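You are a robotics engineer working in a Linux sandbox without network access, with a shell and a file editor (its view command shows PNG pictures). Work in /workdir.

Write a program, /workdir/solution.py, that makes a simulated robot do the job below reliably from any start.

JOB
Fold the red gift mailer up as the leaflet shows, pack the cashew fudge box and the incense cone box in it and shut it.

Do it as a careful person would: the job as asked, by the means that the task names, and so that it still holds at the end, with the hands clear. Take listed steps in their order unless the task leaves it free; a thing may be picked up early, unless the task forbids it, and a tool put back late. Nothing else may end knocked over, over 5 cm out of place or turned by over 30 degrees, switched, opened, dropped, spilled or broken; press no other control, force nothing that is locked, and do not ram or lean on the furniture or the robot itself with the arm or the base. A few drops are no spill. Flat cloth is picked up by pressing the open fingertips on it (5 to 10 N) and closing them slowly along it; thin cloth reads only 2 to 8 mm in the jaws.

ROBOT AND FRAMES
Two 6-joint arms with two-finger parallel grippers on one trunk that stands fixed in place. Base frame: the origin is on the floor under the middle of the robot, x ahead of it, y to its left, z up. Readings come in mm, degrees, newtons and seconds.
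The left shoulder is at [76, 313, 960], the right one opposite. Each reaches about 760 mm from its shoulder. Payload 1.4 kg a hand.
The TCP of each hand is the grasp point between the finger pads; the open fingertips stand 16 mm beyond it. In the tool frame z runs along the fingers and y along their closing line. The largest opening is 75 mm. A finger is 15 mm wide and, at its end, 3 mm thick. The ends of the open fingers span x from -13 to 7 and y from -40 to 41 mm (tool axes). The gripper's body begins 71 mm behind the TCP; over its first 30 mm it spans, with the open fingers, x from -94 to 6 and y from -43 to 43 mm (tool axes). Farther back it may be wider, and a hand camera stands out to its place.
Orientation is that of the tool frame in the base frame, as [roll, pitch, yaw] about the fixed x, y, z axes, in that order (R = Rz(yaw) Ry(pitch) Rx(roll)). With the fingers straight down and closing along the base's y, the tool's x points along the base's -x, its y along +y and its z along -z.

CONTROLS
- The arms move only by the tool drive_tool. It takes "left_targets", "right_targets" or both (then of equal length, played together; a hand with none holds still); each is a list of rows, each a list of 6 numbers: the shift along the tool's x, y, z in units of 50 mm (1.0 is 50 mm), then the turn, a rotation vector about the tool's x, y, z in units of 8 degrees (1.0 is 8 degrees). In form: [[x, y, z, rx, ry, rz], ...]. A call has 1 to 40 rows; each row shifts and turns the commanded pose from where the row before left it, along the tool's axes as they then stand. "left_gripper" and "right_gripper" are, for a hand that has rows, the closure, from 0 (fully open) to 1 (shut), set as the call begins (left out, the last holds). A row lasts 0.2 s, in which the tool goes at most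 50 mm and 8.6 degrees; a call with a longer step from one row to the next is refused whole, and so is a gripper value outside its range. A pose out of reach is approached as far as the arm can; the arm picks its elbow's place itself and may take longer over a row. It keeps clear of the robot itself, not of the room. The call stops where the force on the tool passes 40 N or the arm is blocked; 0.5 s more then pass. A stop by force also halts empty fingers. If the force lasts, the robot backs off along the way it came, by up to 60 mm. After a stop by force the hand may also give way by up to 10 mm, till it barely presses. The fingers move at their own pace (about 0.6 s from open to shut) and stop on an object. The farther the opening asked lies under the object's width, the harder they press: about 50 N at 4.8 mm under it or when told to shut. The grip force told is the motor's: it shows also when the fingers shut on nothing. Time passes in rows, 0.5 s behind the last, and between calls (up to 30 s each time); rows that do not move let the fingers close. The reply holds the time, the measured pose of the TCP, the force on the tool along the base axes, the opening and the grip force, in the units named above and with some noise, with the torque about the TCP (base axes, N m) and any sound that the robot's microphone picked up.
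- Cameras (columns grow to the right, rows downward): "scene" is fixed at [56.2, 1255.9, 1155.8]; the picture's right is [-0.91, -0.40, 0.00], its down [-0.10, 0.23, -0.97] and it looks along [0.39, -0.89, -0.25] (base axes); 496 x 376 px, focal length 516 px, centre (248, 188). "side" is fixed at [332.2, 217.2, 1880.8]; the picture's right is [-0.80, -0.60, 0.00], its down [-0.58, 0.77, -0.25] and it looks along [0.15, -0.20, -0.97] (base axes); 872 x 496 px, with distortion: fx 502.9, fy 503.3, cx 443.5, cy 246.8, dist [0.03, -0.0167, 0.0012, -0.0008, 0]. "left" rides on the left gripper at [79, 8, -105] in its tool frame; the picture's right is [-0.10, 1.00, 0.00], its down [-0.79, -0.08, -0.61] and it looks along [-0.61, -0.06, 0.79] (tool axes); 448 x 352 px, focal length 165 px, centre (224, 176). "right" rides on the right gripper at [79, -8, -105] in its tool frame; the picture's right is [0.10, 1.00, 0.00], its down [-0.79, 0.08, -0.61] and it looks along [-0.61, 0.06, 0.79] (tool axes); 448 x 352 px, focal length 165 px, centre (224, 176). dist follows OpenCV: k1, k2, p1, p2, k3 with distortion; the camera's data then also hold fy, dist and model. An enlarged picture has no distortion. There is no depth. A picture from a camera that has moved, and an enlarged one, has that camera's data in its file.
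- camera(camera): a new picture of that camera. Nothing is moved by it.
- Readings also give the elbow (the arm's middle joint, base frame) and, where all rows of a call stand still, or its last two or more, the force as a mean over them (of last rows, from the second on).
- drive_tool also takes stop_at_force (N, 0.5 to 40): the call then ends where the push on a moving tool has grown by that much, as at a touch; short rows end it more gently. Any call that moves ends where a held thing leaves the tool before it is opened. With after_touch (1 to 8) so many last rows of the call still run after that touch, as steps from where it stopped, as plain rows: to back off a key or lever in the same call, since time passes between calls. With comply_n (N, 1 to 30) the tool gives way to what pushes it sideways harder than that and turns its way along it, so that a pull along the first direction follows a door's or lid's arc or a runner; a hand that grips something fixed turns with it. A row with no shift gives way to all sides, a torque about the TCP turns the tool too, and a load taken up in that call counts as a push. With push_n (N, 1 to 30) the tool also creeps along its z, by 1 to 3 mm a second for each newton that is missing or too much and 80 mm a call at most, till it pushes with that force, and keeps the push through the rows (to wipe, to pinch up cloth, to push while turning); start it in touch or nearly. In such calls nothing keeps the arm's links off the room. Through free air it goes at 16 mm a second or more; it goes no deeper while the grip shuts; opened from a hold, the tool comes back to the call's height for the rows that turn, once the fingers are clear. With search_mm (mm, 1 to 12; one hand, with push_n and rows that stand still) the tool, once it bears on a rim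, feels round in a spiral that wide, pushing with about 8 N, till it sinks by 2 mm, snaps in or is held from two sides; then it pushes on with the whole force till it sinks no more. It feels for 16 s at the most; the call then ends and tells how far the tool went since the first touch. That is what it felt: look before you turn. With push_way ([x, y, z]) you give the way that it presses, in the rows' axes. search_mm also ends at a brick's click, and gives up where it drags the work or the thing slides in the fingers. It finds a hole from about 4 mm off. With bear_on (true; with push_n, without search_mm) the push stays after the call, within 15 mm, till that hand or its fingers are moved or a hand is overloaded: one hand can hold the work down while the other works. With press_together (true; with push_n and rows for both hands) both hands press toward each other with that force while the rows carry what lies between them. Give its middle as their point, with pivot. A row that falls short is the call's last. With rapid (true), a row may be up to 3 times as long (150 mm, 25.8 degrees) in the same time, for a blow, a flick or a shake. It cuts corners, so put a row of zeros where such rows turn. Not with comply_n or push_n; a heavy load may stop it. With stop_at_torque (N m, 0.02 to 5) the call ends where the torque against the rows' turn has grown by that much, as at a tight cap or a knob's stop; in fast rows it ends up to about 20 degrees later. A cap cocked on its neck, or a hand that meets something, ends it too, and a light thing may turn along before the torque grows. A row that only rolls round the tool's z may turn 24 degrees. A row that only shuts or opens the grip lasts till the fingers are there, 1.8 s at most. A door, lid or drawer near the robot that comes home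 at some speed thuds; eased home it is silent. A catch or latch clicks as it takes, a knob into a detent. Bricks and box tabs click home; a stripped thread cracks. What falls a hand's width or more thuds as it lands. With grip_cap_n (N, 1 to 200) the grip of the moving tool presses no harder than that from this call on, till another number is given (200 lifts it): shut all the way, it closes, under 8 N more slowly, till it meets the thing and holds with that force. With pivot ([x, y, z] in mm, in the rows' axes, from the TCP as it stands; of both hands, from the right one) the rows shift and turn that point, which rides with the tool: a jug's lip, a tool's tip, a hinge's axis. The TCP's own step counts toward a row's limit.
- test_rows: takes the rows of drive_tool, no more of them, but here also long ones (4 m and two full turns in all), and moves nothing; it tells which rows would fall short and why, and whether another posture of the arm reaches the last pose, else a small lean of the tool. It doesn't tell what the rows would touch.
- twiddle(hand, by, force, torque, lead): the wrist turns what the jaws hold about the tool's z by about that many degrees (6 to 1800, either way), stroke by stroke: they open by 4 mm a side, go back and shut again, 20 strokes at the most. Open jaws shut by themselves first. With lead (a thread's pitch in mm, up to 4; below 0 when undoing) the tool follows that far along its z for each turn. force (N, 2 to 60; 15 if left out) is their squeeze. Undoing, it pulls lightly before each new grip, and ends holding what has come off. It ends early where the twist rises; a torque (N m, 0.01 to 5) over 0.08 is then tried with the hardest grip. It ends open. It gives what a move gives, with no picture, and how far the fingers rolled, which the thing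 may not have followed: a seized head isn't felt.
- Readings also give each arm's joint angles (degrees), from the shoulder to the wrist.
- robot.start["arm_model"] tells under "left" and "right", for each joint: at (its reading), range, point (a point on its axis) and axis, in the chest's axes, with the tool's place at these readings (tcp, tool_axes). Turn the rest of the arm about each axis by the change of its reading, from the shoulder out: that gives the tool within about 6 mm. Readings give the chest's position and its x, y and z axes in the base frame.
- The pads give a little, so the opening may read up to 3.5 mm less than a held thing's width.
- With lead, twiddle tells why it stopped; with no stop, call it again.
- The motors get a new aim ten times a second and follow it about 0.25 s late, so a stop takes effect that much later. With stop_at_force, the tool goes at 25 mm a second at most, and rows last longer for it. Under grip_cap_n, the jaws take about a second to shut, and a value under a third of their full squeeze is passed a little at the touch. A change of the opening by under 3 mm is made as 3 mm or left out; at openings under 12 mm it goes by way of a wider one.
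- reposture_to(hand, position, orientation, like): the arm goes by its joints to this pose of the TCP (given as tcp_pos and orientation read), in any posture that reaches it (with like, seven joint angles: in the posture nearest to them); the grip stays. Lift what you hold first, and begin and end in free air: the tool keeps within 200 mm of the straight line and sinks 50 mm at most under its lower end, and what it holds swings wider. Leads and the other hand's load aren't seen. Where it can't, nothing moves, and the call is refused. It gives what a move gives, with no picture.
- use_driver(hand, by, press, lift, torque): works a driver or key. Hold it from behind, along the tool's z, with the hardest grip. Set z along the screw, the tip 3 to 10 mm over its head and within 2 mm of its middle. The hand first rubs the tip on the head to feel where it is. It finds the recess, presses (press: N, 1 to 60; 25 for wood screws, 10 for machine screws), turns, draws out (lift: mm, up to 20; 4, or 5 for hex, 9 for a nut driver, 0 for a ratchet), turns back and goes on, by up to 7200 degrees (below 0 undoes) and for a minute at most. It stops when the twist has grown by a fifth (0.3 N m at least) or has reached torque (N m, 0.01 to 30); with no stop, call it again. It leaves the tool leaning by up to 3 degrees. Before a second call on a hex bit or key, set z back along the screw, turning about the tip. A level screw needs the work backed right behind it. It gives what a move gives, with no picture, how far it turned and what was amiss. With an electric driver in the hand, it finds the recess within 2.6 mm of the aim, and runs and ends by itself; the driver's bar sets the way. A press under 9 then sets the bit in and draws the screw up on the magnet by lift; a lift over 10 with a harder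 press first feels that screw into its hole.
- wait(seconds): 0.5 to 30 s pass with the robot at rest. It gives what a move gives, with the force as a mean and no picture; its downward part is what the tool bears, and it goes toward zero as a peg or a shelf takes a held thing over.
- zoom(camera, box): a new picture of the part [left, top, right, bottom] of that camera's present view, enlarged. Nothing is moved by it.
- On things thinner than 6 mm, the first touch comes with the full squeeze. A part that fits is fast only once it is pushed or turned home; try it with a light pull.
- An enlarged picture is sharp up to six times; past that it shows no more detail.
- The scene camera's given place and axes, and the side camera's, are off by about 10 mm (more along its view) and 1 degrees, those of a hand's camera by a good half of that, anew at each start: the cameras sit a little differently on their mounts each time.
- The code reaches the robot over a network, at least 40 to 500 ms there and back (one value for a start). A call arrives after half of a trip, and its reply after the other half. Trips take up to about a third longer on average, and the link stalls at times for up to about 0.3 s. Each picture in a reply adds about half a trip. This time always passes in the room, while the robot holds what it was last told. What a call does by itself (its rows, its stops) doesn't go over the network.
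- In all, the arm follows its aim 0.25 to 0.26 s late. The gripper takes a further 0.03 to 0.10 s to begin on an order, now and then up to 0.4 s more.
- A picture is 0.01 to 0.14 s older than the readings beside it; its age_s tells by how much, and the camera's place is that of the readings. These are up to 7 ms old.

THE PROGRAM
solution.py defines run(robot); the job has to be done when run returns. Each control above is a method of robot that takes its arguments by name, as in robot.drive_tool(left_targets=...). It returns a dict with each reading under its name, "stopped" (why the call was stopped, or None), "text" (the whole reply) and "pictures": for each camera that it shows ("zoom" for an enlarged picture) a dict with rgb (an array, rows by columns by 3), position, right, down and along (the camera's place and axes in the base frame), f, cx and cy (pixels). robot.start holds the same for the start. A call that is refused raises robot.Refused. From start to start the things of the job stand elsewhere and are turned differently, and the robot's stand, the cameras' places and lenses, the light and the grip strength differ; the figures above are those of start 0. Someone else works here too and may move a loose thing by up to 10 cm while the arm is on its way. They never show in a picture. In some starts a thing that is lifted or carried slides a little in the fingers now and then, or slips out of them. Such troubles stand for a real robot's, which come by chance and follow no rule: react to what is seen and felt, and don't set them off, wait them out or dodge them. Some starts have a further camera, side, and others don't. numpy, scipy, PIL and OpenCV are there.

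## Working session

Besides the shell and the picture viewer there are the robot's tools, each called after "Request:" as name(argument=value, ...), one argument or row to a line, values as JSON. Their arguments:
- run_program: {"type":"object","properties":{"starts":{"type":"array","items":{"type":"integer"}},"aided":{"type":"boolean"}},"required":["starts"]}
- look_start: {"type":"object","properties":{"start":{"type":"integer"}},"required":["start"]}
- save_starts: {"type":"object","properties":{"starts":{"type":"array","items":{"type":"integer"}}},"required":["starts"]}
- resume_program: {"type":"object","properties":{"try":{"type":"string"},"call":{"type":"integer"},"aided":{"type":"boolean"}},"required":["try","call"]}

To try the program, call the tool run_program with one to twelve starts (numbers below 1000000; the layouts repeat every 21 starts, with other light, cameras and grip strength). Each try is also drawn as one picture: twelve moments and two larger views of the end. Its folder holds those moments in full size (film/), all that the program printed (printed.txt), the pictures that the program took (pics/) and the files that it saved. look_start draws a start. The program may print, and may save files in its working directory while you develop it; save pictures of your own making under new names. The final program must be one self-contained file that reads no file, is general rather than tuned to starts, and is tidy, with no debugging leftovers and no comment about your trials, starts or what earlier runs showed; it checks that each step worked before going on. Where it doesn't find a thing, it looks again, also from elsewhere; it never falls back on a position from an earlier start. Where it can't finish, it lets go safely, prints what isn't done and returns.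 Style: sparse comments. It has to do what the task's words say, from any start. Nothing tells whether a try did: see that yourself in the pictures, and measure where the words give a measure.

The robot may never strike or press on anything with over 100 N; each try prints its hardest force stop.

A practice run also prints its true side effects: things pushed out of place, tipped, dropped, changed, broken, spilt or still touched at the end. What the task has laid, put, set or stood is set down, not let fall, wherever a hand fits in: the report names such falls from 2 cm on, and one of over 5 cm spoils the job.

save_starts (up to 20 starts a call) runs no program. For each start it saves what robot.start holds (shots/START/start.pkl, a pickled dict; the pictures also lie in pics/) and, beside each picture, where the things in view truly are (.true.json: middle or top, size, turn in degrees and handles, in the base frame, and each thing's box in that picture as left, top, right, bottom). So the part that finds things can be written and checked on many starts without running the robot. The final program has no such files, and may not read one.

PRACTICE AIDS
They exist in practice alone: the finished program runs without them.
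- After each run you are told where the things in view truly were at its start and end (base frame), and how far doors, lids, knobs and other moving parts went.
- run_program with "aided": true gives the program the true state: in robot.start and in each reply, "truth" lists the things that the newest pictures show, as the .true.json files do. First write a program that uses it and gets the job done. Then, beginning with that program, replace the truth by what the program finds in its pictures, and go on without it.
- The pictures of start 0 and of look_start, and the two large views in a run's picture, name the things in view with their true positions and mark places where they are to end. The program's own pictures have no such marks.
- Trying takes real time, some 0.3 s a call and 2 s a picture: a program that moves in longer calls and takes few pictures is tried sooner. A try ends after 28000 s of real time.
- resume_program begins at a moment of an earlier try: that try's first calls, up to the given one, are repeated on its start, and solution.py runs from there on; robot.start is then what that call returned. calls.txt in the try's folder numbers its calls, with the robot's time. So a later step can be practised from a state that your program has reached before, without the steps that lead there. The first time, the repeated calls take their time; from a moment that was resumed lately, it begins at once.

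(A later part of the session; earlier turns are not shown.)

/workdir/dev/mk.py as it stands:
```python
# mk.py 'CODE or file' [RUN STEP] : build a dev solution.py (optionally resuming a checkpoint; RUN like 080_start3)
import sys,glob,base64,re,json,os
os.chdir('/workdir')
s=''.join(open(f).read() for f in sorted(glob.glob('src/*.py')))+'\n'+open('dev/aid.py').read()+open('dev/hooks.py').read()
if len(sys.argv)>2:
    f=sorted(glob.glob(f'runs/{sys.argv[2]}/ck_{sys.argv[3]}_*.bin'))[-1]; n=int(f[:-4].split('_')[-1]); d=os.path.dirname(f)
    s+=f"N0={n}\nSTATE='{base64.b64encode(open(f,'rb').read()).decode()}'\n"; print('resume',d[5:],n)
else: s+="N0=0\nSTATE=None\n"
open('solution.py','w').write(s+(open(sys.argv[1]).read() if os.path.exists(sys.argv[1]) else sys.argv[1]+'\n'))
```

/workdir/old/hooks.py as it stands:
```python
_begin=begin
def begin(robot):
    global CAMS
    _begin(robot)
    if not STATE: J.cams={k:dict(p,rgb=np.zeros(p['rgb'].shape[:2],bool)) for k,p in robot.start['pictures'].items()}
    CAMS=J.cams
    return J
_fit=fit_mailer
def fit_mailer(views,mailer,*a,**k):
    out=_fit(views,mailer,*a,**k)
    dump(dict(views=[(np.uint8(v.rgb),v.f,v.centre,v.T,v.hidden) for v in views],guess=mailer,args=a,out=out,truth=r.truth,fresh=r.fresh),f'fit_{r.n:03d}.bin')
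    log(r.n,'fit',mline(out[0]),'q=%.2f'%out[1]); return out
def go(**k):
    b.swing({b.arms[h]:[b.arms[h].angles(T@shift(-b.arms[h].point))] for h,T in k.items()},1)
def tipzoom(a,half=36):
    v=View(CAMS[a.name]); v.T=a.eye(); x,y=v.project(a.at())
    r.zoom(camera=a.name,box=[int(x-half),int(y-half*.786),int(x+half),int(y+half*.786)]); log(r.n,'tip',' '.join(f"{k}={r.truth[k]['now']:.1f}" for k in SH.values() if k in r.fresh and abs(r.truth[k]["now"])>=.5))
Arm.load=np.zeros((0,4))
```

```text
truly, at the end (base frame, mm): red gift mailer middle [439.0, 194.0, 741.0], turned -10.0 degrees; cashew fudge box middle [456.0, 223.0, 752.0], turned -12.0 degrees; red gift mailer inside top [440.0, 198.0, 743.0], turned -10.0 degrees; incense cone box middle [447.0, 165.0, 751.0], turned -8.0 degrees; red gift mailer left wall top middle [341.0, 211.0, 805.0], turned to 89.4 degrees (shut 90.0, open 0.0); red gift mailer left back ear middle [346.0, 244.0, 771.0], turned to 89.6 degrees (shut 90.0, open 0.0); red gift mailer left lid wing middle [350.0, 210.0, 779.0], turned to 92.6 degrees (shut 90.0, open 0.0); red gift mailer left outer wall middle [337.0, 212.0, 773.0], turned to 89.6 degrees (shut 90.0, open 0.0); red gift mailer left inner wall middle [344.0, 211.0, 774.0], turned to 90.0 degrees (shut 90.0, open 0.0); red gift mailer left front ear middle [335.0, 178.0, 772.0], turned to 89.5 degrees (shut 90.0, open 0.0); red gift mailer lid middle [439.0, 195.0, 802.0], turned to 91.0 degrees (shut 90.0, open 0.0); red gift mailer back wall middle [450.0, 254.0, 773.0], turned to 91.2 degrees (shut 90.0, open 0.0); red gift mailer tuck flap middle [429.0, 136.0, 772.0], turned to 88.6 degrees (shut 90.0, open 0.0); red gift mailer front wall middle [429.0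, 133.0, 773.0], turned to 89.2 degrees (shut 90.0, open 0.0); gold gift tray middle [403.0, -155.0, 746.0], turned -121.0 degrees; red gift mailer right wall top middle [538.0, 177.0, 805.0], turned to 90.0 degrees (shut 90.0, open 0.0)
truly, parts that move: red gift mailer front wall turns from 90 (shut) to 0 (open) degrees: 0 at the start, 0 to 151.8 on the way, 89.2 at the end; red gift mailer left front ear turns from 90 (shut) to 0 (open) degrees: -0 at the start, -40.2 to 169 on the way, 89.5 at the end; red gift mailer right front ear turns from 90 (shut) to 0 (open) degrees: -0 at the start, -40.2 to 161.6 on the way, 89.5 at the end; red gift mailer left outer wall turns from 90 (shut) to 0 (open) degrees: 0 at the start, 0 to 90.4 on the way, 89.6 at the end; red gift mailer left wall top turns from 90 (shut) to 0 (open) degrees: 0 at the start, 0 to 99.3 on the way, 89.4 at the end; red gift mailer right inner wall turns from 90 (shut) to 0 (open) degrees: 0 at the start, 0 to 109.3 on the way, 89.4 at the end; red gift mailer right wall top turns from 90 (shut) to 0 (open) degrees: 0 at the start, 0 to 98.1 on the way, 90 at the end; red gift mailer right outer wall turns from 90 (shut) to 0 (open) degrees: 0 at the start, 0 to 90.4 on the way, 89.6 at the end
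pack the cashew fudge box: the box is not in the jaws
pack the cashew fudge box: the mailer does not look as expected
pack the cashew fudge box: the mailer does not look as expected
pack the cashew fudge box: the mailer does not look as expected

start 752: the program ran to its end; ended at 1119 s after 574 calls; force stops 0; side effects: none; picture: runs/097_start752/film.png
truly, at the start (base frame, mm): red gift mailer middle [481.0, 208.0, 741.0], turned 26.0 degrees; cashew fudge box middle [409.0, -124.0, 753.0], turned -176.0 degrees; red gift mailer inside top [480.0, 212.0, 743.0], turned 26.0 degrees; incense cone box middle [418.0, -217.0, 752.0], turned -171.0 degrees; red gift mailer tuck flap middle [364.0, 454.0, 741.0], turned to -0.0 degrees (shut 90.0, open 0.0); red gift mailer left lid wing middle [297.0, 325.0, 741.0], turned to 0.0 degrees (shut 90.0, open 0.0); red gift mailer lid middle [402.0, 374.0, 741.0], turned to 0.0 degrees (shut 90.0, open 0.0); gold gift tray middle [413.0, -169.0, 746.0], turned -174.0 degrees; red gift mailer left back ear middle [327.0, 236.0, 741.0], turned to 0.0 degrees (shut 90.0, open 0.0); red gift mailer right lid wing middle [505.0, 425.0, 741.0], turned to 0.0 degrees (shut 90.0, open 0.0); red gift mailer back wall middle [441.0, 292.0, 741.0], turned to -0.0 degrees (shut 90.0, open 0.0); red gift mailer right back ear middle [557.0, 346.0, 741.0], turned to 0.0 degrees (shut 90.0, open 0.0); red gift mailer left outer wall middle [360.0, 150.0, 741.0], turned to 0.0 degrees (shut 90.0, open 0.0); red gift mailer left wall top middle [328.0, 135.0, 741.0], turned to 0.0 degrees (shut 90.0, open 0.0); red gift mailer left inner wall middle [297.0, 120.0, 741.0], turned to 0.0 degrees (shut 90.0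, open 0.0)
truly, at the end (base frame, mm): red gift mailer middle [442.0, 198.0, 741.0], turned -10.0 degrees; cashew fudge box middle [454.0, 227.0, 752.0], turned -10.0 degrees; red gift mailer inside top [442.0, 202.0, 743.0], turned -10.0 degrees; incense cone box middle [447.0, 169.0, 751.0], turned -9.0 degrees; red gift mailer left wall top middle [343.0, 216.0, 805.0], turned to 88.6 degrees (shut 90.0, open 0.0); red gift mailer left back ear middle [349.0, 249.0, 771.0], turned to 89.6 degrees (shut 90.0, open 0.0); red gift mailer left lid wing middle [353.0, 214.0, 779.0], turned to 95.5 degrees (shut 90.0, open 0.0); red gift mailer left outer wall middle [340.0, 217.0, 773.0], turned to 89.6 degrees (shut 90.0, open 0.0); red gift mailer left inner wall middle [347.0, 215.0, 774.0], turned to 90.7 degrees (shut 90.0, open 0.0); red gift mailer left front ear middle [337.0, 182.0, 772.0], turned to 89.5 degrees (shut 90.0, open 0.0); red gift mailer lid middle [442.0, 198.0, 802.0], turned to 91.0 degrees (shut 90.0, open 0.0); red gift mailer back wall middle [452.0, 258.0, 773.0], turned to 91.2 degrees (shut 90.0, open 0.0); red gift mailer tuck flap middle [431.0, 140.0, 772.0], turned to 88.6 degrees (shut 90.0, open 0.0); red gift mailer front wall middle [430.0, 137.0, 773.0], turned to 89.2 degrees (shut 90.0, open 0.0); gold gift tray middle [413.0, -169.0, 746.0], turned -174.0 degrees; red gift mailer right wall top middle [540.0, 180.0, 805.0], turned to 89.7 degrees (shut 90.0, open 0.0)
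truly, parts that move: red gift mailer tuck flap turns from 90 (shut) to 0 (open) degrees: -0 at the start, -0.4 to 123.1 on the way, 88.6 at the end; red gift mailer left lid wing turns from 90 (shut) to 0 (open) degrees: 0 at the start, 0 to 172 on the way, 95.5 at the end; red gift mailer lid turns from 90 (shut) to 0 (open) degrees: 0 at the start, -6.6 to 91 on the way, 91 at the end; red gift mailer left back ear turns from 90 (shut) to 0 (open) degrees: 0 at the start, -69.6 to 154.7 on the way, 89.6 at the end; red gift mailer right lid wing turns from 90 (shut) to 0 (open) degrees: 0 at the start, 0 to 172 on the way, 95.4 at the end; red gift mailer back wall turns from 90 (shut) to 0 (open) degrees: -0 at the start, -0 to 161.6 on the way, 91.2 at the end; red gift mailer right back ear turns from 90 (shut) to 0 (open) degrees: 0 at the start, -69.6 to 163.1 on the way, 89.5 at the end; red gift mailer left outer wall turns from 90 (shut) to 0 (open) degrees: 0 at the start, 0 to 90.4 on the way, 89.6 at the end

start 753: the program ran to its end; ended at 1165 s after 652 calls; force stops 0; side effects: none; picture: runs/097_start753/film.png
truly, at the start (base frame, mm): red gift mailer middle [437.0, 127.0, 741.0], turned -124.0 degrees; cashew fudge box middle [348.0, -270.0, 753.0], turned -88.0 degrees; red gift mailer inside top [441.0, 124.0, 743.0], turned -124.0 degrees; incense cone box middle [440.0, -263.0, 752.0], turned -83.0 degrees; red gift mailer right front ear middle [290.0, 71.0, 741.0], turned to -0.0 degrees (shut 90.0, open 0.0); gold gift tray middle [392.0, -267.0, 746.0], turned -86.0 degrees; red gift mailer right inner wall middle [324.0, -43.0, 741.0], turned to 0.0 degrees (shut 90.0, open 0.0); red gift mailer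 front wall middle [360.0, 178.0, 741.0], turned to 0.0 degrees (shut 90.0, open 0.0); red gift mailer right wall top middle [343.0, -15.0, 741.0], turned to 0.0 degrees (shut 90.0, open 0.0); red gift mailer right outer wall middle [363.0, 14.0, 741.0], turned to 0.0 degrees (shut 90.0, open 0.0); red gift mailer right back ear middle [443.0, -30.0, 741.0], turned to 0.0 degrees (shut 90.0, open 0.0); red gift mailer left front ear middle [431.0, 283.0, 741.0], turned to -0.0 degrees (shut 90.0, open 0.0); red gift mailer right lid wing middle [528.0, -72.0, 741.0], turned to 0.0 degrees (shut 90.0, open 0.0); red gift mailer back wall middle [515.0, 75.0, 741.0], turned to -0.0 degrees (shut 90.0, open 0.0); red gift mailer left outer wall middle [512.0, 239.0, 741.0], turned to 0.0 degrees (shut 90.0, open 0.0); red gift mailer left wall top middle [531.0, 268.0, 741.0], turned to 0.0 degrees (shut 90.0, open 0.0)
truly, at the end (base frame, mm): red gift mailer middle [429.0, 187.0, 741.0], turned -10.0 degrees; cashew fudge box middle [440.0, 217.0, 752.0], turned 171.0 degrees; red gift mailer inside top [430.0, 191.0, 743.0], turned -10.0 degrees; incense cone box middle [430.0, 159.0, 751.0], turned 171.0 degrees; red gift mailer left wall top middle [331.0, 205.0, 805.0], turned to 89.7 degrees (shut 90.0, open 0.0); red gift mailer left back ear middle [337.0, 238.0, 771.0], turned to 89.6 degrees (shut 90.0, open 0.0); red gift mailer left lid wing middle [341.0, 203.0, 779.0], turned to 95.2 degrees (shut 90.0, open 0.0); red gift mailer left outer wall middle [327.0, 206.0, 773.0], turned to 89.6 degrees (shut 90.0, open 0.0); red gift mailer left inner wall middle [334.0, 204.0, 774.0], turned to 89.7 degrees (shut 90.0, open 0.0); red gift mailer left front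 ear middle [325.0, 171.0, 772.0], turned to 89.5 degrees (shut 90.0, open 0.0); red gift mailer lid middle [429.0, 188.0, 802.0], turned to 91.0 degrees (shut 90.0, open 0.0); gold gift tray middle [393.0, -267.0, 746.0], turned -86.0 degrees; red gift mailer back wall middle [440.0, 247.0, 773.0], turned to 91.2 degrees (shut 90.0, open 0.0); red gift mailer tuck flap middle [419.0, 129.0, 772.0], turned to 88.6 degrees (shut 90.0, open 0.0); red gift mailer front wall middle [419.0, 126.0, 773.0], turned to 89.2 degrees (shut 90.0, open 0.0); red gift mailer right wall top middle [528.0, 170.0, 805.0], turned to 89.9 degrees (shut 90.0, open 0.0)
truly, parts that move: red gift mailer right front ear turns from 90 (shut) to 0 (open) degrees: -0 at the start, -54.6 to 161 on the way, 89.5 at the end; red gift mailer right inner wall turns from 90 (shut) to 0 (open) degrees: 0 at the start, 0 to 110 on the way, 89.5 at the end; red gift mailer front wall turns from 90 (shut) to 0 (open) degrees: 0 at the start, 0 to 154.1 on the way, 89.2 at the end; red gift mailer right wall top turns from 90 (shut) to 0 (open) degrees: 0 at the start, -0.1 to 98.3 on the way, 89.9 at the end; red gift mailer right outer wall turns from 90 (shut) to 0 (open) degrees: 0 at the start, 0 to 90.4 on the way, 89.6 at the end; red gift mailer right back ear turns from 90 (shut) to 0 (open) degrees: 0 at the start, -67.7 to 147.3 on the way, 89.5 at the end; red gift mailer left front ear turns from 90 (shut) to 0 (open) degrees: -0 at the start, -54.6 to 167.9 on the way, 89.5 at the end; red gift mailer right lid wing turns from 90 (shut) to 0 (open) degrees: 0 at the start, 0 to 172 on the way, 94.3 at the end

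start 754: the program ran to its end; ended at 1304 s after 638 calls; force stops 0; side effects: none; picture: runs/097_start754/film.png
truly, at the start (base frame, mm): red gift mailer middle [457.0, 232.0, 741.0], turned -95.0 degrees; cashew fudge box middle [426.0, -187.0, 753.0], turned 12.0 degrees; red gift mailer inside top [461.0, 232.0, 743.0], turned -95.0 degrees; incense cone box middle [404.0, -97.0, 752.0], turned 17.0 degrees; red gift mailer front wall middle [365.0, 240.0, 741.0], turned to 0.0 degrees (shut 90.0, open 0.0); red gift mailer right front ear middle [356.0, 113.0, 741.0], turned to -0.0 degrees (shut 90.0, open 0.0); red gift mailer left front ear middle [377.0, 367.0, 741.0], turned to -0.0 degrees (shut 90.0, open 0.0); red gift mailer right outer wall middle [446.0, 98.0, 741.0], turned to 0.0 degrees (shut 90.0, open 0.0); red gift mailer left outer wall middle [469.0, 367.0, 741.0], turned to 0.0 degrees (shut 90.0, open 0.0); red gift mailer right wall top middle [443.0, 63.0, 741.0], turned to 0.0 degrees (shut 90.0, open 0.0); red gift mailer left wall top middle [471.0, 401.0, 741.0], turned to 0.0 degrees (shut 90.0, open 0.0); red gift mailer back wall middle [550.0, 224.0, 741.0], turned to -0.0 degrees (shut 90.0, open 0.0); red gift mailer right inner wall middle [441.0, 29.0, 741.0], turned to 0.0 degrees (shut 90.0, open 0.0); red gift mailer right back ear middle [538.0, 98.0, 741.0], turned to 0.0 degrees (shut 90.0, open 0.0); red gift mailer left inner wall middle [474.0, 436.0, 741.0], turned to 0.0 degrees (shut 90.0, open 0.0); red gift mailer left back ear middle [559.0, 351.0, 741.0], turned to 0.0 degrees (shut 90.0, open 0.0)
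truly, at the end (base frame, mm): red gift mailer middle [422.0, 216.0, 741.0], turned -10.0 degrees; cashew fudge box middle [439.0, 240.0, 752.0], turned 169.0 degrees; red gift mailer inside top [423.0, 220.0, 743.0], turned -10.0 degrees; incense cone box middle [429.0, 183.0, 751.0], turned 171.0 degrees; red gift mailer left wall top middle [323.0, 234.0, 805.0], turned to 89.4 degrees (shut 90.0, open 0.0); red gift mailer left lid wing middle [334.0, 232.0, 779.0], turned to 96.3 degrees (shut 90.0, open 0.0); red gift mailer left back ear middle [330.0, 267.0, 771.0], turned to 89.6 degrees (shut 90.0, open 0.0); red gift mailer left outer wall middle [320.0, 234.0, 773.0], turned to 89.6 degrees (shut 90.0, open 0.0); red gift mailer left inner wall middle [327.0, 233.0, 774.0], turned to 90.0 degrees (shut 90.0, open 0.0); red gift mailer left front ear middle [317.0, 200.0, 772.0], turned to 89.5 degrees (shut 90.0, open 0.0); red gift mailer lid middle [422.0, 216.0, 802.0], turned to 91.0 degrees (shut 90.0, open 0.0); red gift mailer back wall middle [433.0, 275.0, 773.0], turned to 91.2 degrees (shut 90.0, open 0.0); red gift mailer tuck flap middle [411.0, 158.0, 772.0], turned to 88.6 degrees (shut 90.0, open 0.0); red gift mailer front wall middle [411.0, 155.0, 773.0], turned to 89.2 degrees (shut 90.0, open 0.0); red gift mailer right wall top middle [520.0, 197.0, 804.0], turned to 90.5 degrees (shut 90.0, open 0.0); gold gift tray middle [416.0, -143.0, 746.0], turned 14.0 degrees
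truly, parts that move: red gift mailer front wall turns from 90 (shut) to 0 (open) degrees: 0 at the start, 0 to 159 on the way, 89.2 at the end; red gift mailer right front ear turns from 90 (shut) to 0 (open) degrees: -0 at the start, -61.2 to 159.4 on the way, 89.5 at the end; red gift mailer left front ear turns from 90 (shut) to 0 (open) degrees: -0 at the start, -61.2 to 166.6 on the way, 89.5 at the end; red gift mailer right outer wall turns from 90 (shut) to 0 (open) degrees: 0 at the start, 0 to 90.4 on the way, 89.6 at the end; red gift mailer left outer wall turns from 90 (shut) to 0 (open) degrees: 0 at the start, 0 to 90.4 on the way, 89.6 at the end; red gift mailer right wall top turns from 90 (shut) to 0 (open) degrees: 0 at the start, 0 to 98.2 on the way, 90.5 at the end; red gift mailer left wall top turns from 90 (shut) to 0 (open) degrees: 0 at the start, 0 to 99.3 on the way, 89.4 at the end; red gift mailer back wall turns from 90 (shut) to 0 (open) degrees: -0 at the start, -0 to 163.2 on the way, 91.2 at the end
stand the front wall up: an arm stopped in row 9 (left hand): the arm was blocked (forearm on something outside); the commanded pose is now the measured one

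start 746: the program ran to its end; ended at 1168 s after 595 calls; force stops 0; side effects: none; picture: runs/097_start746/film.png
truly, at the start (base frame, mm): red gift mailer middle [390.0, 39.0, 741.0], turned -13.0 degrees; cashew fudge box middle [333.0, -386.0, 753.0], turned -77.0 degrees; red gift mailer inside top [391.0, 43.0, 743.0], turned -13.0 degrees; incense cone box middle [423.0, -362.0, 752.0], turned -72.0 degrees; gold gift tray middle [377.0, -374.0, 746.0], turned -75.0 degrees; red gift mailer left lid wing middle [321.0, 246.0, 741.0], turned to 0.0 degrees (shut 90.0, open 0.0); red gift mailer tuck flap middle [453.0, 304.0, 741.0], turned to -0.0 degrees (shut 90.0, open 0.0); red gift mailer front wall middle [369.0, -51.0, 741.0], turned to 0.0 degrees (shut 90.0, open 0.0); red gift mailer lid middle [433.0, 219.0, 741.0], turned to 0.0 degrees (shut 90.0, open 0.0); red gift mailer left front ear middle [245.0, -21.0, 741.0], turned to -0.0 degrees (shut 90.0, open 0.0); red gift mailer left back ear middle [287.0, 158.0, 741.0], turned to 0.0 degrees (shut 90.0, open 0.0); red gift mailer right front ear middle [493.0, -79.0, 741.0], turned to -0.0 degrees (shut 90.0, open 0.0); red gift mailer back wall middle [412.0, 130.0, 741.0], turned to -0.0 degrees (shut 90.0, open 0.0); red gift mailer right lid wing middle [545.0, 193.0, 741.0], turned to 0.0 degrees (shut 90.0, open 0.0); red gift mailer left outer wall middle [259.0, 70.0, 741.0], turned to -0.0 degrees (shut 90.0, open 0.0); red gift mailer left wall top middle [225.0, 78.0, 741.0], turned to -0.0 degrees (shut 90.0, open 0.0)
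truly, at the end (base frame, mm): red gift mailer middle [423.0, 192.0, 741.0], turned -10.0 degrees; red gift mailer inside top [424.0, 196.0, 743.0], turned -10.0 degrees; incense cone box middle [432.0, 161.0, 751.0], turned 171.0 degrees; red gift mailer left wall top middle [325.0, 210.0, 805.0], turned to 90.0 degrees (shut 90.0, open 0.0); red gift mailer left back ear middle [331.0, 243.0, 771.0], turned to 89.6 degrees (shut 90.0, open 0.0); red gift mailer left lid wing middle [335.0, 208.0, 779.0], turned to 94.9 degrees (shut 90.0, open 0.0); red gift mailer left outer wall middle [321.0, 211.0, 773.0], turned to 89.6 degrees (shut 90.0, open 0.0); red gift mailer left inner wall middle [328.0, 209.0, 774.0], turned to 89.4 degrees (shut 90.0, open 0.0); red gift mailer left front ear middle [318.0, 176.0, 772.0], turned to 89.5 degrees (shut 90.0, open 0.0); red gift mailer lid middle [423.0, 192.0, 802.0], turned to 91.0 degrees (shut 90.0, open 0.0); red gift mailer back wall middle [434.0, 252.0, 773.0], turned to 91.2 degrees (shut 90.0, open 0.0); gold gift tray middle [376.0, -374.0, 746.0], turned -75.0 degrees; red gift mailer tuck flap middle [412.0, 134.0, 772.0], turned to 88.6 degrees (shut 90.0, open 0.0); red gift mailer front wall middle [412.0, 131.0, 773.0], turned to 89.2 degrees (shut 90.0, open 0.0); red gift mailer right wall top middle [522.0, 174.0, 805.0], turned to 89.0 degrees (shut 90.0, open 0.0); red gift mailer right lid wing middle [512.0, 176.0, 779.0], turned to 94.7 degrees (shut 90.0, open 0.0)
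truly, parts that move: red gift mailer left lid wing turns from 90 (shut) to 0 (open) degrees: 0 at the start, 0 to 172 on the way, 94.9 at the end; red gift mailer tuck flap turns from 90 (shut) to 0 (open) degrees: -0 at the start, -0.7 to 122.6 on the way, 88.6 at the end; red gift mailer front wall turns from 90 (shut) to 0 (open) degrees: 0 at the start, 0 to 150.6 on the way, 89.2 at the end; red gift mailer lid turns from 90 (shut) to 0 (open) degrees: 0 at the start, -5.6 to 91 on the way, 91 at the end; red gift mailer left front ear turns from 90 (shut) to 0 (open) degrees: -0 at the start, -32.1 to 163.9 on the way, 89.5 at the end; red gift mailer left back ear turns from 90 (shut) to 0 (open) degrees: 0 at the start, -70 to 154.5 on the way, 89.6 at the end; red gift mailer right front ear turns from 90 (shut) to 0 (open) degrees: -0 at the start, -32.1 to 164.2 on the way, 89.5 at the end; red gift mailer back wall turns from 90 (shut) to 0 (open) degrees: -0 at the start, -0 to 161.6 on the way, 91.2 at the end

start 745: the program ran to its end; ended at 1253 s after 685 calls; force stops 0; side effects: none; picture: runs/097_start745/film.png
truly, at the start (base frame, mm): red gift mailer middle [501.0, 197.0, 741.0], turned -133.0 degrees; cashew fudge box middle [454.0, -196.0, 753.0], turned 78.0 degrees; red gift mailer inside top [504.0, 194.0, 743.0], turned -133.0 degrees; incense cone box middle [362.0, -180.0, 752.0], turned 83.0 degrees; gold gift tray middle [410.0, -188.0, 746.0], turned 80.0 degrees; red gift mailer right inner wall middle [361.0, 48.0, 741.0], turned to 0.0 degrees (shut 90.0, open 0.0); red gift mailer right wall top middle [385.0, 73.0, 741.0], turned to 0.0 degrees (shut 90.0, open 0.0); red gift mailer right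 back ear middle [481.0, 41.0, 741.0], turned to 0.0 degrees (shut 90.0, open 0.0); red gift mailer right outer wall middle [409.0, 98.0, 741.0], turned to 0.0 degrees (shut 90.0, open 0.0); red gift mailer right lid wing middle [557.0, -15.0, 741.0], turned to 0.0 degrees (shut 90.0, open 0.0); red gift mailer right front ear middle [347.0, 167.0, 741.0], turned to -0.0 degrees (shut 90.0, open 0.0); red gift mailer front wall middle [434.0, 260.0, 741.0], turned to 0.0 degrees (shut 90.0, open 0.0); red gift mailer left front ear middle [522.0, 352.0, 741.0], turned to -0.0 degrees (shut 90.0, open 0.0); red gift mailer back wall middle [569.0, 133.0, 741.0], turned to -0.0 degrees (shut 90.0, open 0.0); red gift mailer lid middle [636.0, 70.0, 741.0], turned to 0.0 degrees (shut 90.0, open 0.0)
truly, at the end (base frame, mm): red gift mailer middle [442.0, 198.0, 741.0], turned -10.0 degrees; cashew fudge box middle [460.0, 227.0, 752.0], turned 169.0 degrees; red gift mailer inside top [443.0, 202.0, 743.0], turned -10.0 degrees; incense cone box middle [450.0, 169.0, 751.0], turned 171.0 degrees; red gift mailer left wall top middle [343.0, 215.0, 805.0], turned to 89.9 degrees (shut 90.0, open 0.0); red gift mailer left back ear middle [349.0, 248.0, 771.0], turned to 89.6 degrees (shut 90.0, open 0.0); red gift mailer left lid wing middle [353.0, 214.0, 779.0], turned to 94.8 degrees (shut 90.0, open 0.0); red gift mailer left outer wall middle [340.0, 216.0, 773.0], turned to 89.6 degrees (shut 90.0, open 0.0); red gift mailer left inner wall middle [347.0, 214.0, 774.0], turned to 89.5 degrees (shut 90.0, open 0.0); red gift mailer left front ear middle [337.0, 181.0, 772.0], turned to 89.5 degrees (shut 90.0, open 0.0); red gift mailer lid middle [442.0, 198.0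, 802.0], turned to 91.0 degrees (shut 90.0, open 0.0); red gift mailer back wall middle [452.0, 258.0, 773.0], turned to 91.2 degrees (shut 90.0, open 0.0); gold gift tray middle [410.0, -188.0, 746.0], turned 80.0 degrees; red gift mailer tuck flap middle [432.0, 140.0, 772.0], turned to 88.6 degrees (shut 90.0, open 0.0); red gift mailer front wall middle [431.0, 137.0, 773.0], turned to 89.2 degrees (shut 90.0, open 0.0); red gift mailer right wall top middle [541.0, 181.0, 804.0], turned to 91.3 degrees (shut 90.0, open 0.0)
truly, parts that move: red gift mailer right inner wall turns from 90 (shut) to 0 (open) degrees: 0 at the start, 0 to 102.8 on the way, 88 at the end; red gift mailer right wall top turns from 90 (shut) to 0 (open) degrees: 0 at the start, -0.1 to 98.3 on the way, 91.3 at the end; red gift mailer right back ear turns from 90 (shut) to 0 (open) degrees: 0 at the start, -67.8 to 149.2 on the way, 89.6 at the end; red gift mailer right outer wall turns from 90 (shut) to 0 (open) degrees: 0 at the start, 0 to 90.4 on the way, 89.6 at the end; red gift mailer right lid wing turns from 90 (shut) to 0 (open) degrees: 0 at the start, 0 to 168.7 on the way, 93.1 at the end; red gift mailer right front ear turns from 90 (shut) to 0 (open) degrees: -0 at the start, -32.7 to 161.9 on the way, 89.5 at the end; red gift mailer front wall turns from 90 (shut) to 0 (open) degrees: 0 at the start, 0 to 150 on the way, 89.2 at the end; red gift mailer left front ear turns from 90 (shut) to 0 (open) degrees: -0 at the start, -32.7 to 164.1 on the way, 89.5 at the end

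start 736: the program ran to its end; ended at 1098 s after 582 calls; force stops 0; side effects: none; picture: runs/097_start736/film.png
truly, at the start (base frame, mm): red gift mailer middle [571.0, 233.0, 741.0], turned 50.0 degrees; cashew fudge box middle [582.0, -180.0, 753.0], turned -15.0 degrees; red gift mailer inside top [568.0, 235.0, 743.0], turned 50.0 degrees; incense cone box middle [602.0, -90.0, 752.0], turned -10.0 degrees; red gift mailer left lid wing middle [355.0, 262.0, 741.0], turned to 0.0 degrees (shut 90.0, open 0.0); red gift mailer left back ear middle [419.0, 193.0, 741.0], turned to 0.0 degrees (shut 90.0, open 0.0); red gift mailer lid middle [429.0, 350.0, 741.0], turned to 0.0 degrees (shut 90.0, open 0.0); red gift mailer tuck flap middle [361.0, 406.0, 741.0], turned to -0.0 degrees (shut 90.0, open 0.0); red gift mailer back wall middle [499.0, 292.0, 741.0], turned to -0.0 degrees (shut 90.0, open 0.0); red gift mailer left wall top middle [463.0, 102.0, 741.0], turned to 0.0 degrees (shut 90.0, open 0.0); red gift mailer left outer wall middle [485.0, 129.0, 741.0], turned to 0.0 degrees (shut 90.0, open 0.0); red gift mailer left inner wall middle [441.0, 75.0, 741.0], turned to 0.0 degrees (shut 90.0, open 0.0); red gift mailer right lid wing middle [502.0, 440.0, 741.0], turned to 0.0 degrees (shut 90.0, open 0.0); red gift mailer left front ear middle [561.0, 76.0, 741.0], turned to -0.0 degrees (shut 90.0, open 0.0); red gift mailer right back ear middle [582.0, 389.0, 741.0], turned to 0.0 degrees (shut 90.0, open 0.0); red gift mailer front wall middle [643.0, 174.0, 741.0], turned to 0.0 degrees (shut 90.0, open 0.0)
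truly, at the end (base frame, mm): red gift mailer middle [443.0, 196.0, 741.0], turned -11.0 degrees; cashew fudge box middle [460.0, 225.0, 752.0], turned 169.0 degrees; red gift mailer inside top [444.0, 200.0, 743.0], turned -11.0 degrees; incense cone box middle [451.0, 167.0, 751.0], turned 175.0 degrees; red gift mailer left wall top middle [345.0, 214.0, 805.0], turned to 89.1 degrees (shut 90.0, open 0.0); red gift mailer left back ear middle [351.0, 247.0, 771.0], turned to 89.6 degrees (shut 90.0, open 0.0); red gift mailer left lid wing middle [355.0, 213.0, 779.0], turned to 94.7 degrees (shut 90.0, open 0.0); red gift mailer left outer wall middle [342.0, 215.0, 773.0], turned to 89.6 degrees (shut 90.0, open 0.0); red gift mailer left inner wall middle [349.0, 214.0, 774.0], turned to 90.2 degrees (shut 90.0, open 0.0); red gift mailer left front ear middle [339.0, 180.0, 772.0], turned to 89.5 degrees (shut 90.0, open 0.0); red gift mailer lid middle [443.0, 196.0, 802.0], turned to 91.0 degrees (shut 90.0, open 0.0); red gift mailer back wall middle [455.0, 256.0, 773.0], turned to 91.2 degrees (shut 90.0, open 0.0); red gift mailer tuck flap middle [432.0, 138.0, 772.0], turned to 88.6 degrees (shut 90.0, open 0.0); red gift mailer front wall middle [432.0, 135.0, 773.0], turned to 89.2 degrees (shut 90.0, open 0.0); red gift mailer right wall top middle [542.0, 177.0, 805.0], turned to 90.1 degrees (shut 90.0, open 0.0); red gift mailer right lid wing middle [533.0, 179.0, 779.0], turned to 93.1 degrees (shut 90.0, open 0.0)
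truly, parts that move: red gift mailer left lid wing turns from 90 (shut) to 0 (open) degrees: 0 at the start, 0 to 172 on the way, 94.7 at the end; red gift mailer left back ear turns from 90 (shut) to 0 (open) degrees: 0 at the start, -65.8 to 156.9 on the way, 89.6 at the end; red gift mailer lid turns from 90 (shut) to 0 (open) degrees: 0 at the start, -7.5 to 91 on the way, 91 at the end; red gift mailer tuck flap turns from 90 (shut) to 0 (open) degrees: -0 at the start, -1.2 to 123 on the way, 88.6 at the end; red gift mailer back wall turns from 90 (shut) to 0 (open) degrees: -0 at the start, -0 to 159.5 on the way, 91.2 at the end; red gift mailer left wall top turns from 90 (shut) to 0 (open) degrees: 0 at the start, 0 to 99.6 on the way, 89.1 at the end; red gift mailer left outer wall turns from 90 (shut) to 0 (open) degrees: 0 at the start, -0.2 to 90.4 on the way, 89.6 at the end; red gift mailer left inner wall turns from 90 (shut) to 0 (open) degrees: 0 at the start, 0 to 109.5 on the way, 90.2 at the end
```

```bash
cd /workdir; ls runs/097_start751; ls runs/097_start751/pics | wc -l; head -3 runs/097_start751/calls.txt | cut -c1-300; sed -n '400,640p' runs/097_start751/calls.txt | cut -c1-60 | awk '{printf "%s | ", $0} END{print ""}' | cut -c1-600; ls runs/097_start746/pics | grep png | tail -60 | tr '\n' ' '
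```

```text
calls.txt
film
film.png
pics
printed.txt
solution.py
528
1 1.3 s reposture_to
2 2.4 s reposture_to
3 2.5 s camera
400 729.9 s drive_tool | 401 731.7 s drive_tool | 402 733.3 s drive_tool | 403 736.7 s drive_tool | 404 740.8 s drive_tool | 405 740.9 s camera | 406 745.2 s drive_tool | 407 745.3 s camera | 408 746.5 s drive_tool | 409 747.3 s drive_tool | 410 748.7 s drive_tool | 411 749.5 s drive_tool | 412 750.3 s drive_tool | 413 754.1 s drive_tool | 414 755.5 s drive_tool | 415 757.1 s drive_tool | 416 757.9 s reposture_to | 417 758.7 s reposture_to | 418 759.4 s drive_tool | 419 760.7 s drive_tool | 420 762.3 s drive_tool | 421 765.4 s drive_tool | 422 767.6 s drive_tool | 423 767.7 s camera | 424 767.
458_right.png 460_right.png 463_left.png 464_right.png 465_zoom.png 466_zoom.png 470_left.png 471_right.png 472_zoom.png 473_zoom.png 479_right.png 489_left.png 490_right.png 491_zoom.png 492_zoom.png 501_right.png 504_left.png 505_right.png 506_zoom.png 507_zoom.png 511_left.png 512_right.png 513_zoom.png 514_zoom.png 543_left.png 544_right.png 545_zoom.png 546_zoom.png 552_left.png 553_right.png 554_zoom.png 555_zoom.png 559_left.png 560_right.png 561_zoom.png 562_zoom.png 594_left.png 595_right.png 596_zoom.png 597_zoom.png 601_left.png 602_right.png 603_zoom.png 604_zoom.png 609_left.png 610_right.png 611_zoom.png 612_zoom.png 619_left.png 620_right.png 621_zoom.png 622_zoom.png 624_left.png 625_right.png 626_zoom.png 627_zoom.png 648_left.png 649_right.png 650_zoom.png 651_zoom.png 
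```

View /workdir/runs/097_start746/film.png

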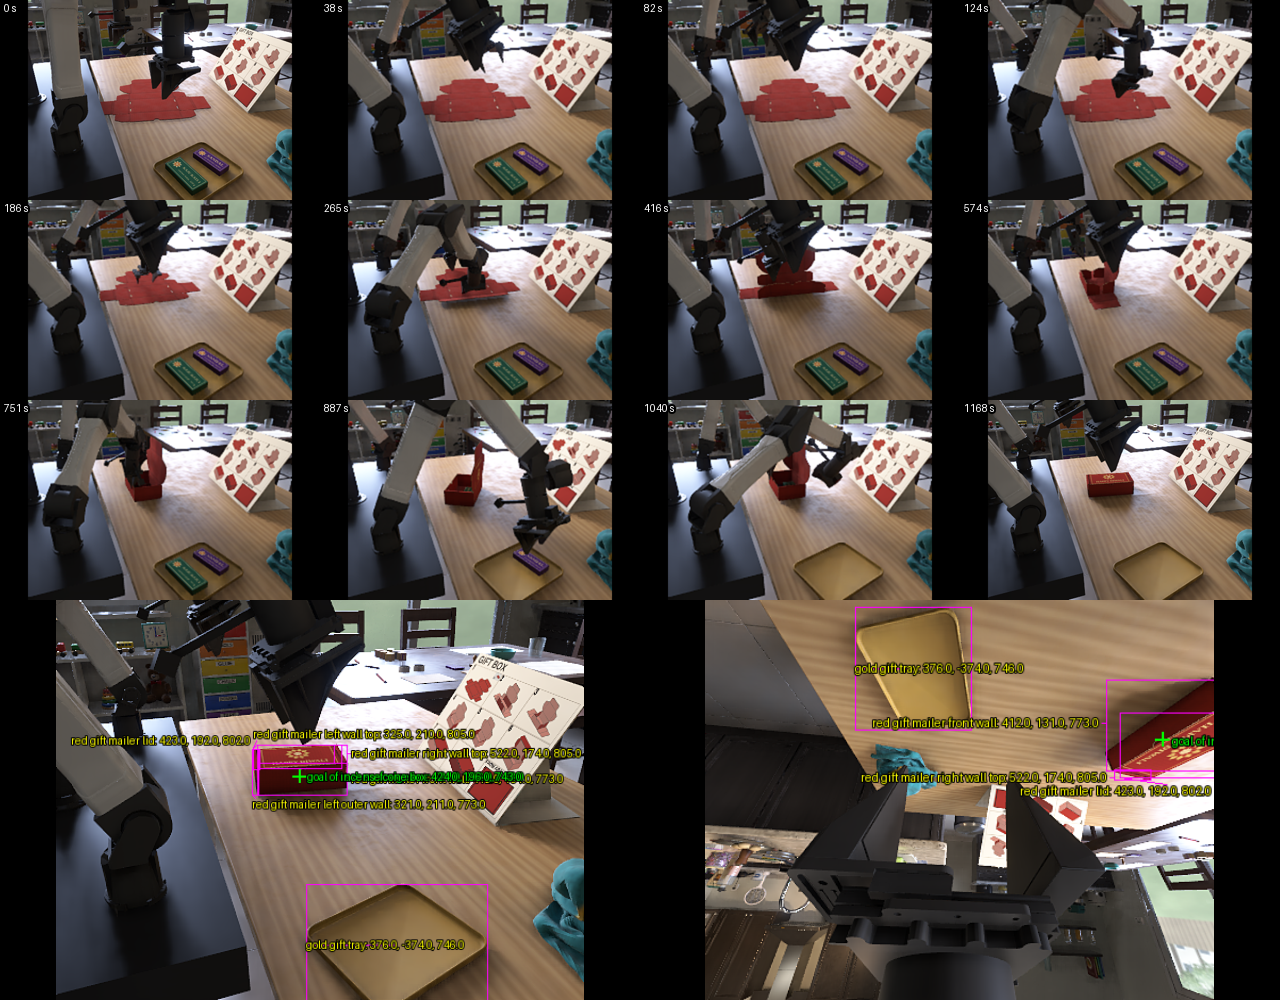

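```bash
cd /workdir && cat > dev/pics.py <<'E'
# pics.py OUT COLS W RUN:NAME... : contact sheet
import sys,cv2,numpy as np,glob
out,cols,W=sys.argv[1],int(sys.argv[2]),int(sys.argv[3]); ims=[]
for a in sys.argv[4:]:
    r,ns=a.split(':')
    for n in ns.split(','):
        f=glob.glob(f'/workdir/runs/{r[:3]}_start{r[3:]}/pics/{n}_*.png')[0]; im=cv2.imread(f); k=min(W/im.shape[1],W*.78/im.shape[0])
        o=np.zeros((int(W*.78)+1,W,3),np.uint8); im=cv2.resize(im,None,fx=k,fy=k,interpolation=cv2.INTER_AREA); o[:im.shape[0],:im.shape[1]]=im
        cv2.putText(o,r[3:]+':'+n,(3,14),0,.5,(0,255,255),1); ims.append(o)
ims+=[0*ims[0]]*(-len(ims)%cols); cv2.imwrite(out,np.vstack([np.hstack(ims[i:i+cols]) for i in range(0,len(ims),cols)]))
E
ls runs/096_start644/pics | grep png | tail -48 | head -16| tr '\n' ' '; echo; python3 dev/pics.py /tmp/m.png 3 400 097746:501,507,555; ls runs/097_start751/pics | grep png | awk -F_ '$1>420 && $1<690' | sed 's/.png//' | tr '\n' ' '; echo; sed -n '385,600p' runs/097_start751/calls.txt | awk '{printf "%s%s ", ($1%10==0?$1":":""), substr($4,1,1)}'
```

```text
412_right.png 413_zoom.png 423_right.png 425_right.png 428_left.png 429_right.png 430_zoom.png 434_left.png 435_right.png 436_zoom.png 441_right.png 451_left.png 452_right.png 453_zoom.png 461_right.png 464_left.png 
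440_left 441_right 442_zoom 443_zoom 449_right 451_right 468_left 469_right 470_zoom 471_zoom 474_right 476_right 478_right 480_right 491_left 492_right 493_zoom 494_zoom 509_left 510_right 511_zoom 512_zoom 515_right 517_right 520_right 522_right 532_left 533_right 534_zoom 535_zoom 551_left 552_right 553_zoom 554_zoom 557_right 559_right 561_right 563_right 573_left 574_right 575_zoom 576_zoom 592_left 593_right 594_zoom 595_zoom 598_right 600_right 602_right 604_right 617_left 618_right 619_zoom 620_zoom 630_right 632_right 635_left 636_right 637_zoom 638_zoom 642_left 643_right 644_zoom 645_zoom 652_right 660_left 661_right 662_zoom 663_zoom 673_right 676_left 677_right 678_zoom 679_zoom 684_left 685_right 686_zoom 687_zoom 
d d d d d 390:d d d d d d c c z z 400:d d d d d c d c d d 410:d d d d d d r r d d 420:d d d c c z z d d c 430:d c d c d c d d d d 440:d d d d d c c z z d 450:d d d d d d d d d d 460:d d d c c z z d d c 470:d c d c d c d d d d 480:d d d d d c c z z d 490:d d d d d d d d d d 500:d d d c c z z d d c 510:d c d c d c d d d d 520:d d d d d c c z z d 530:d d d d d d d d d d 540:d d d c c z z d d c 550:d c d c d c d d d d 560:d d d d d d d c c z 570:z d d d d d d d d d 580:c d c d d c c z z d 590:d d c c z z d d d d 600:d 
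```

View /tmp/m.png

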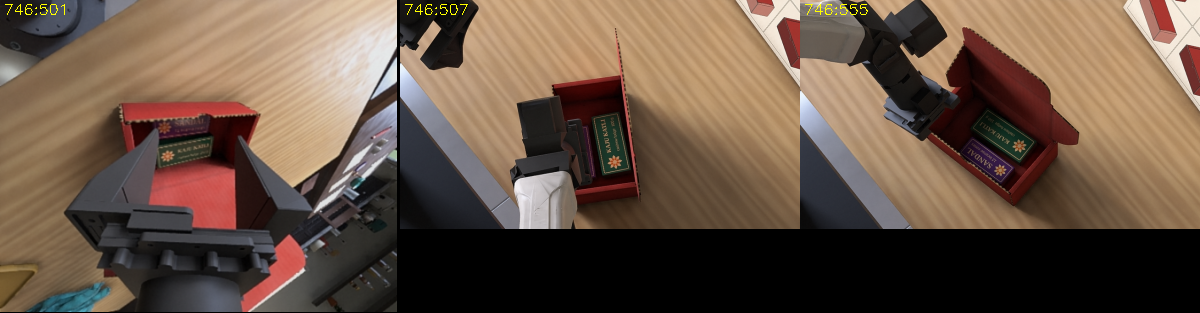

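```bash
cd /workdir && python3 dev/pics.py /tmp/m.png 4 380 097751:449,451,469,471,491,492,493,494,532,533,534,535,617,618,619,620; python3 dev/pics.py /tmp/m2.png 2 300 096644:461
```

```text
(no output)
```

View /tmp/m.png

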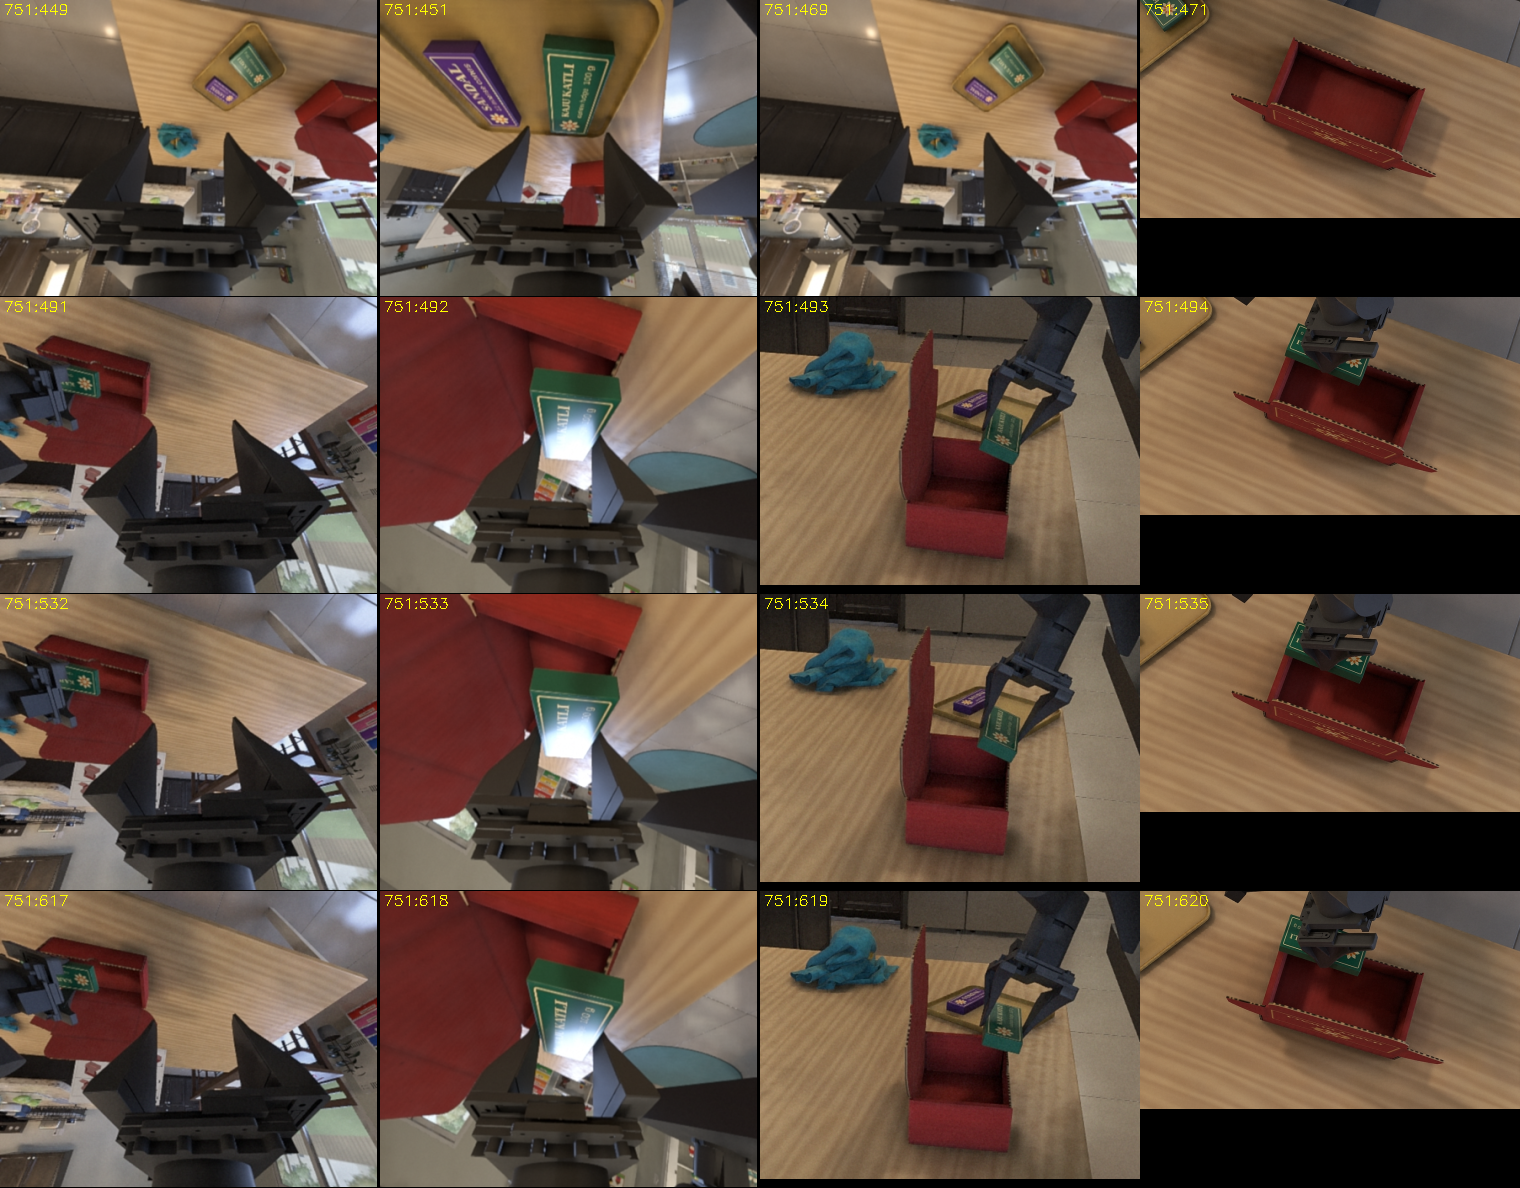

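View /tmp/m2.png

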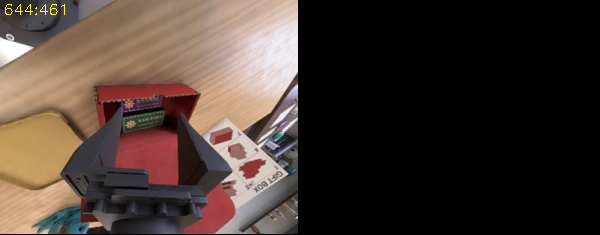

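```bash
cd /workdir && cp solution.py old/final_097.py && python3 dev/mk.py 'TRIES=5;STOP=15'
```

```text
(no output)
```

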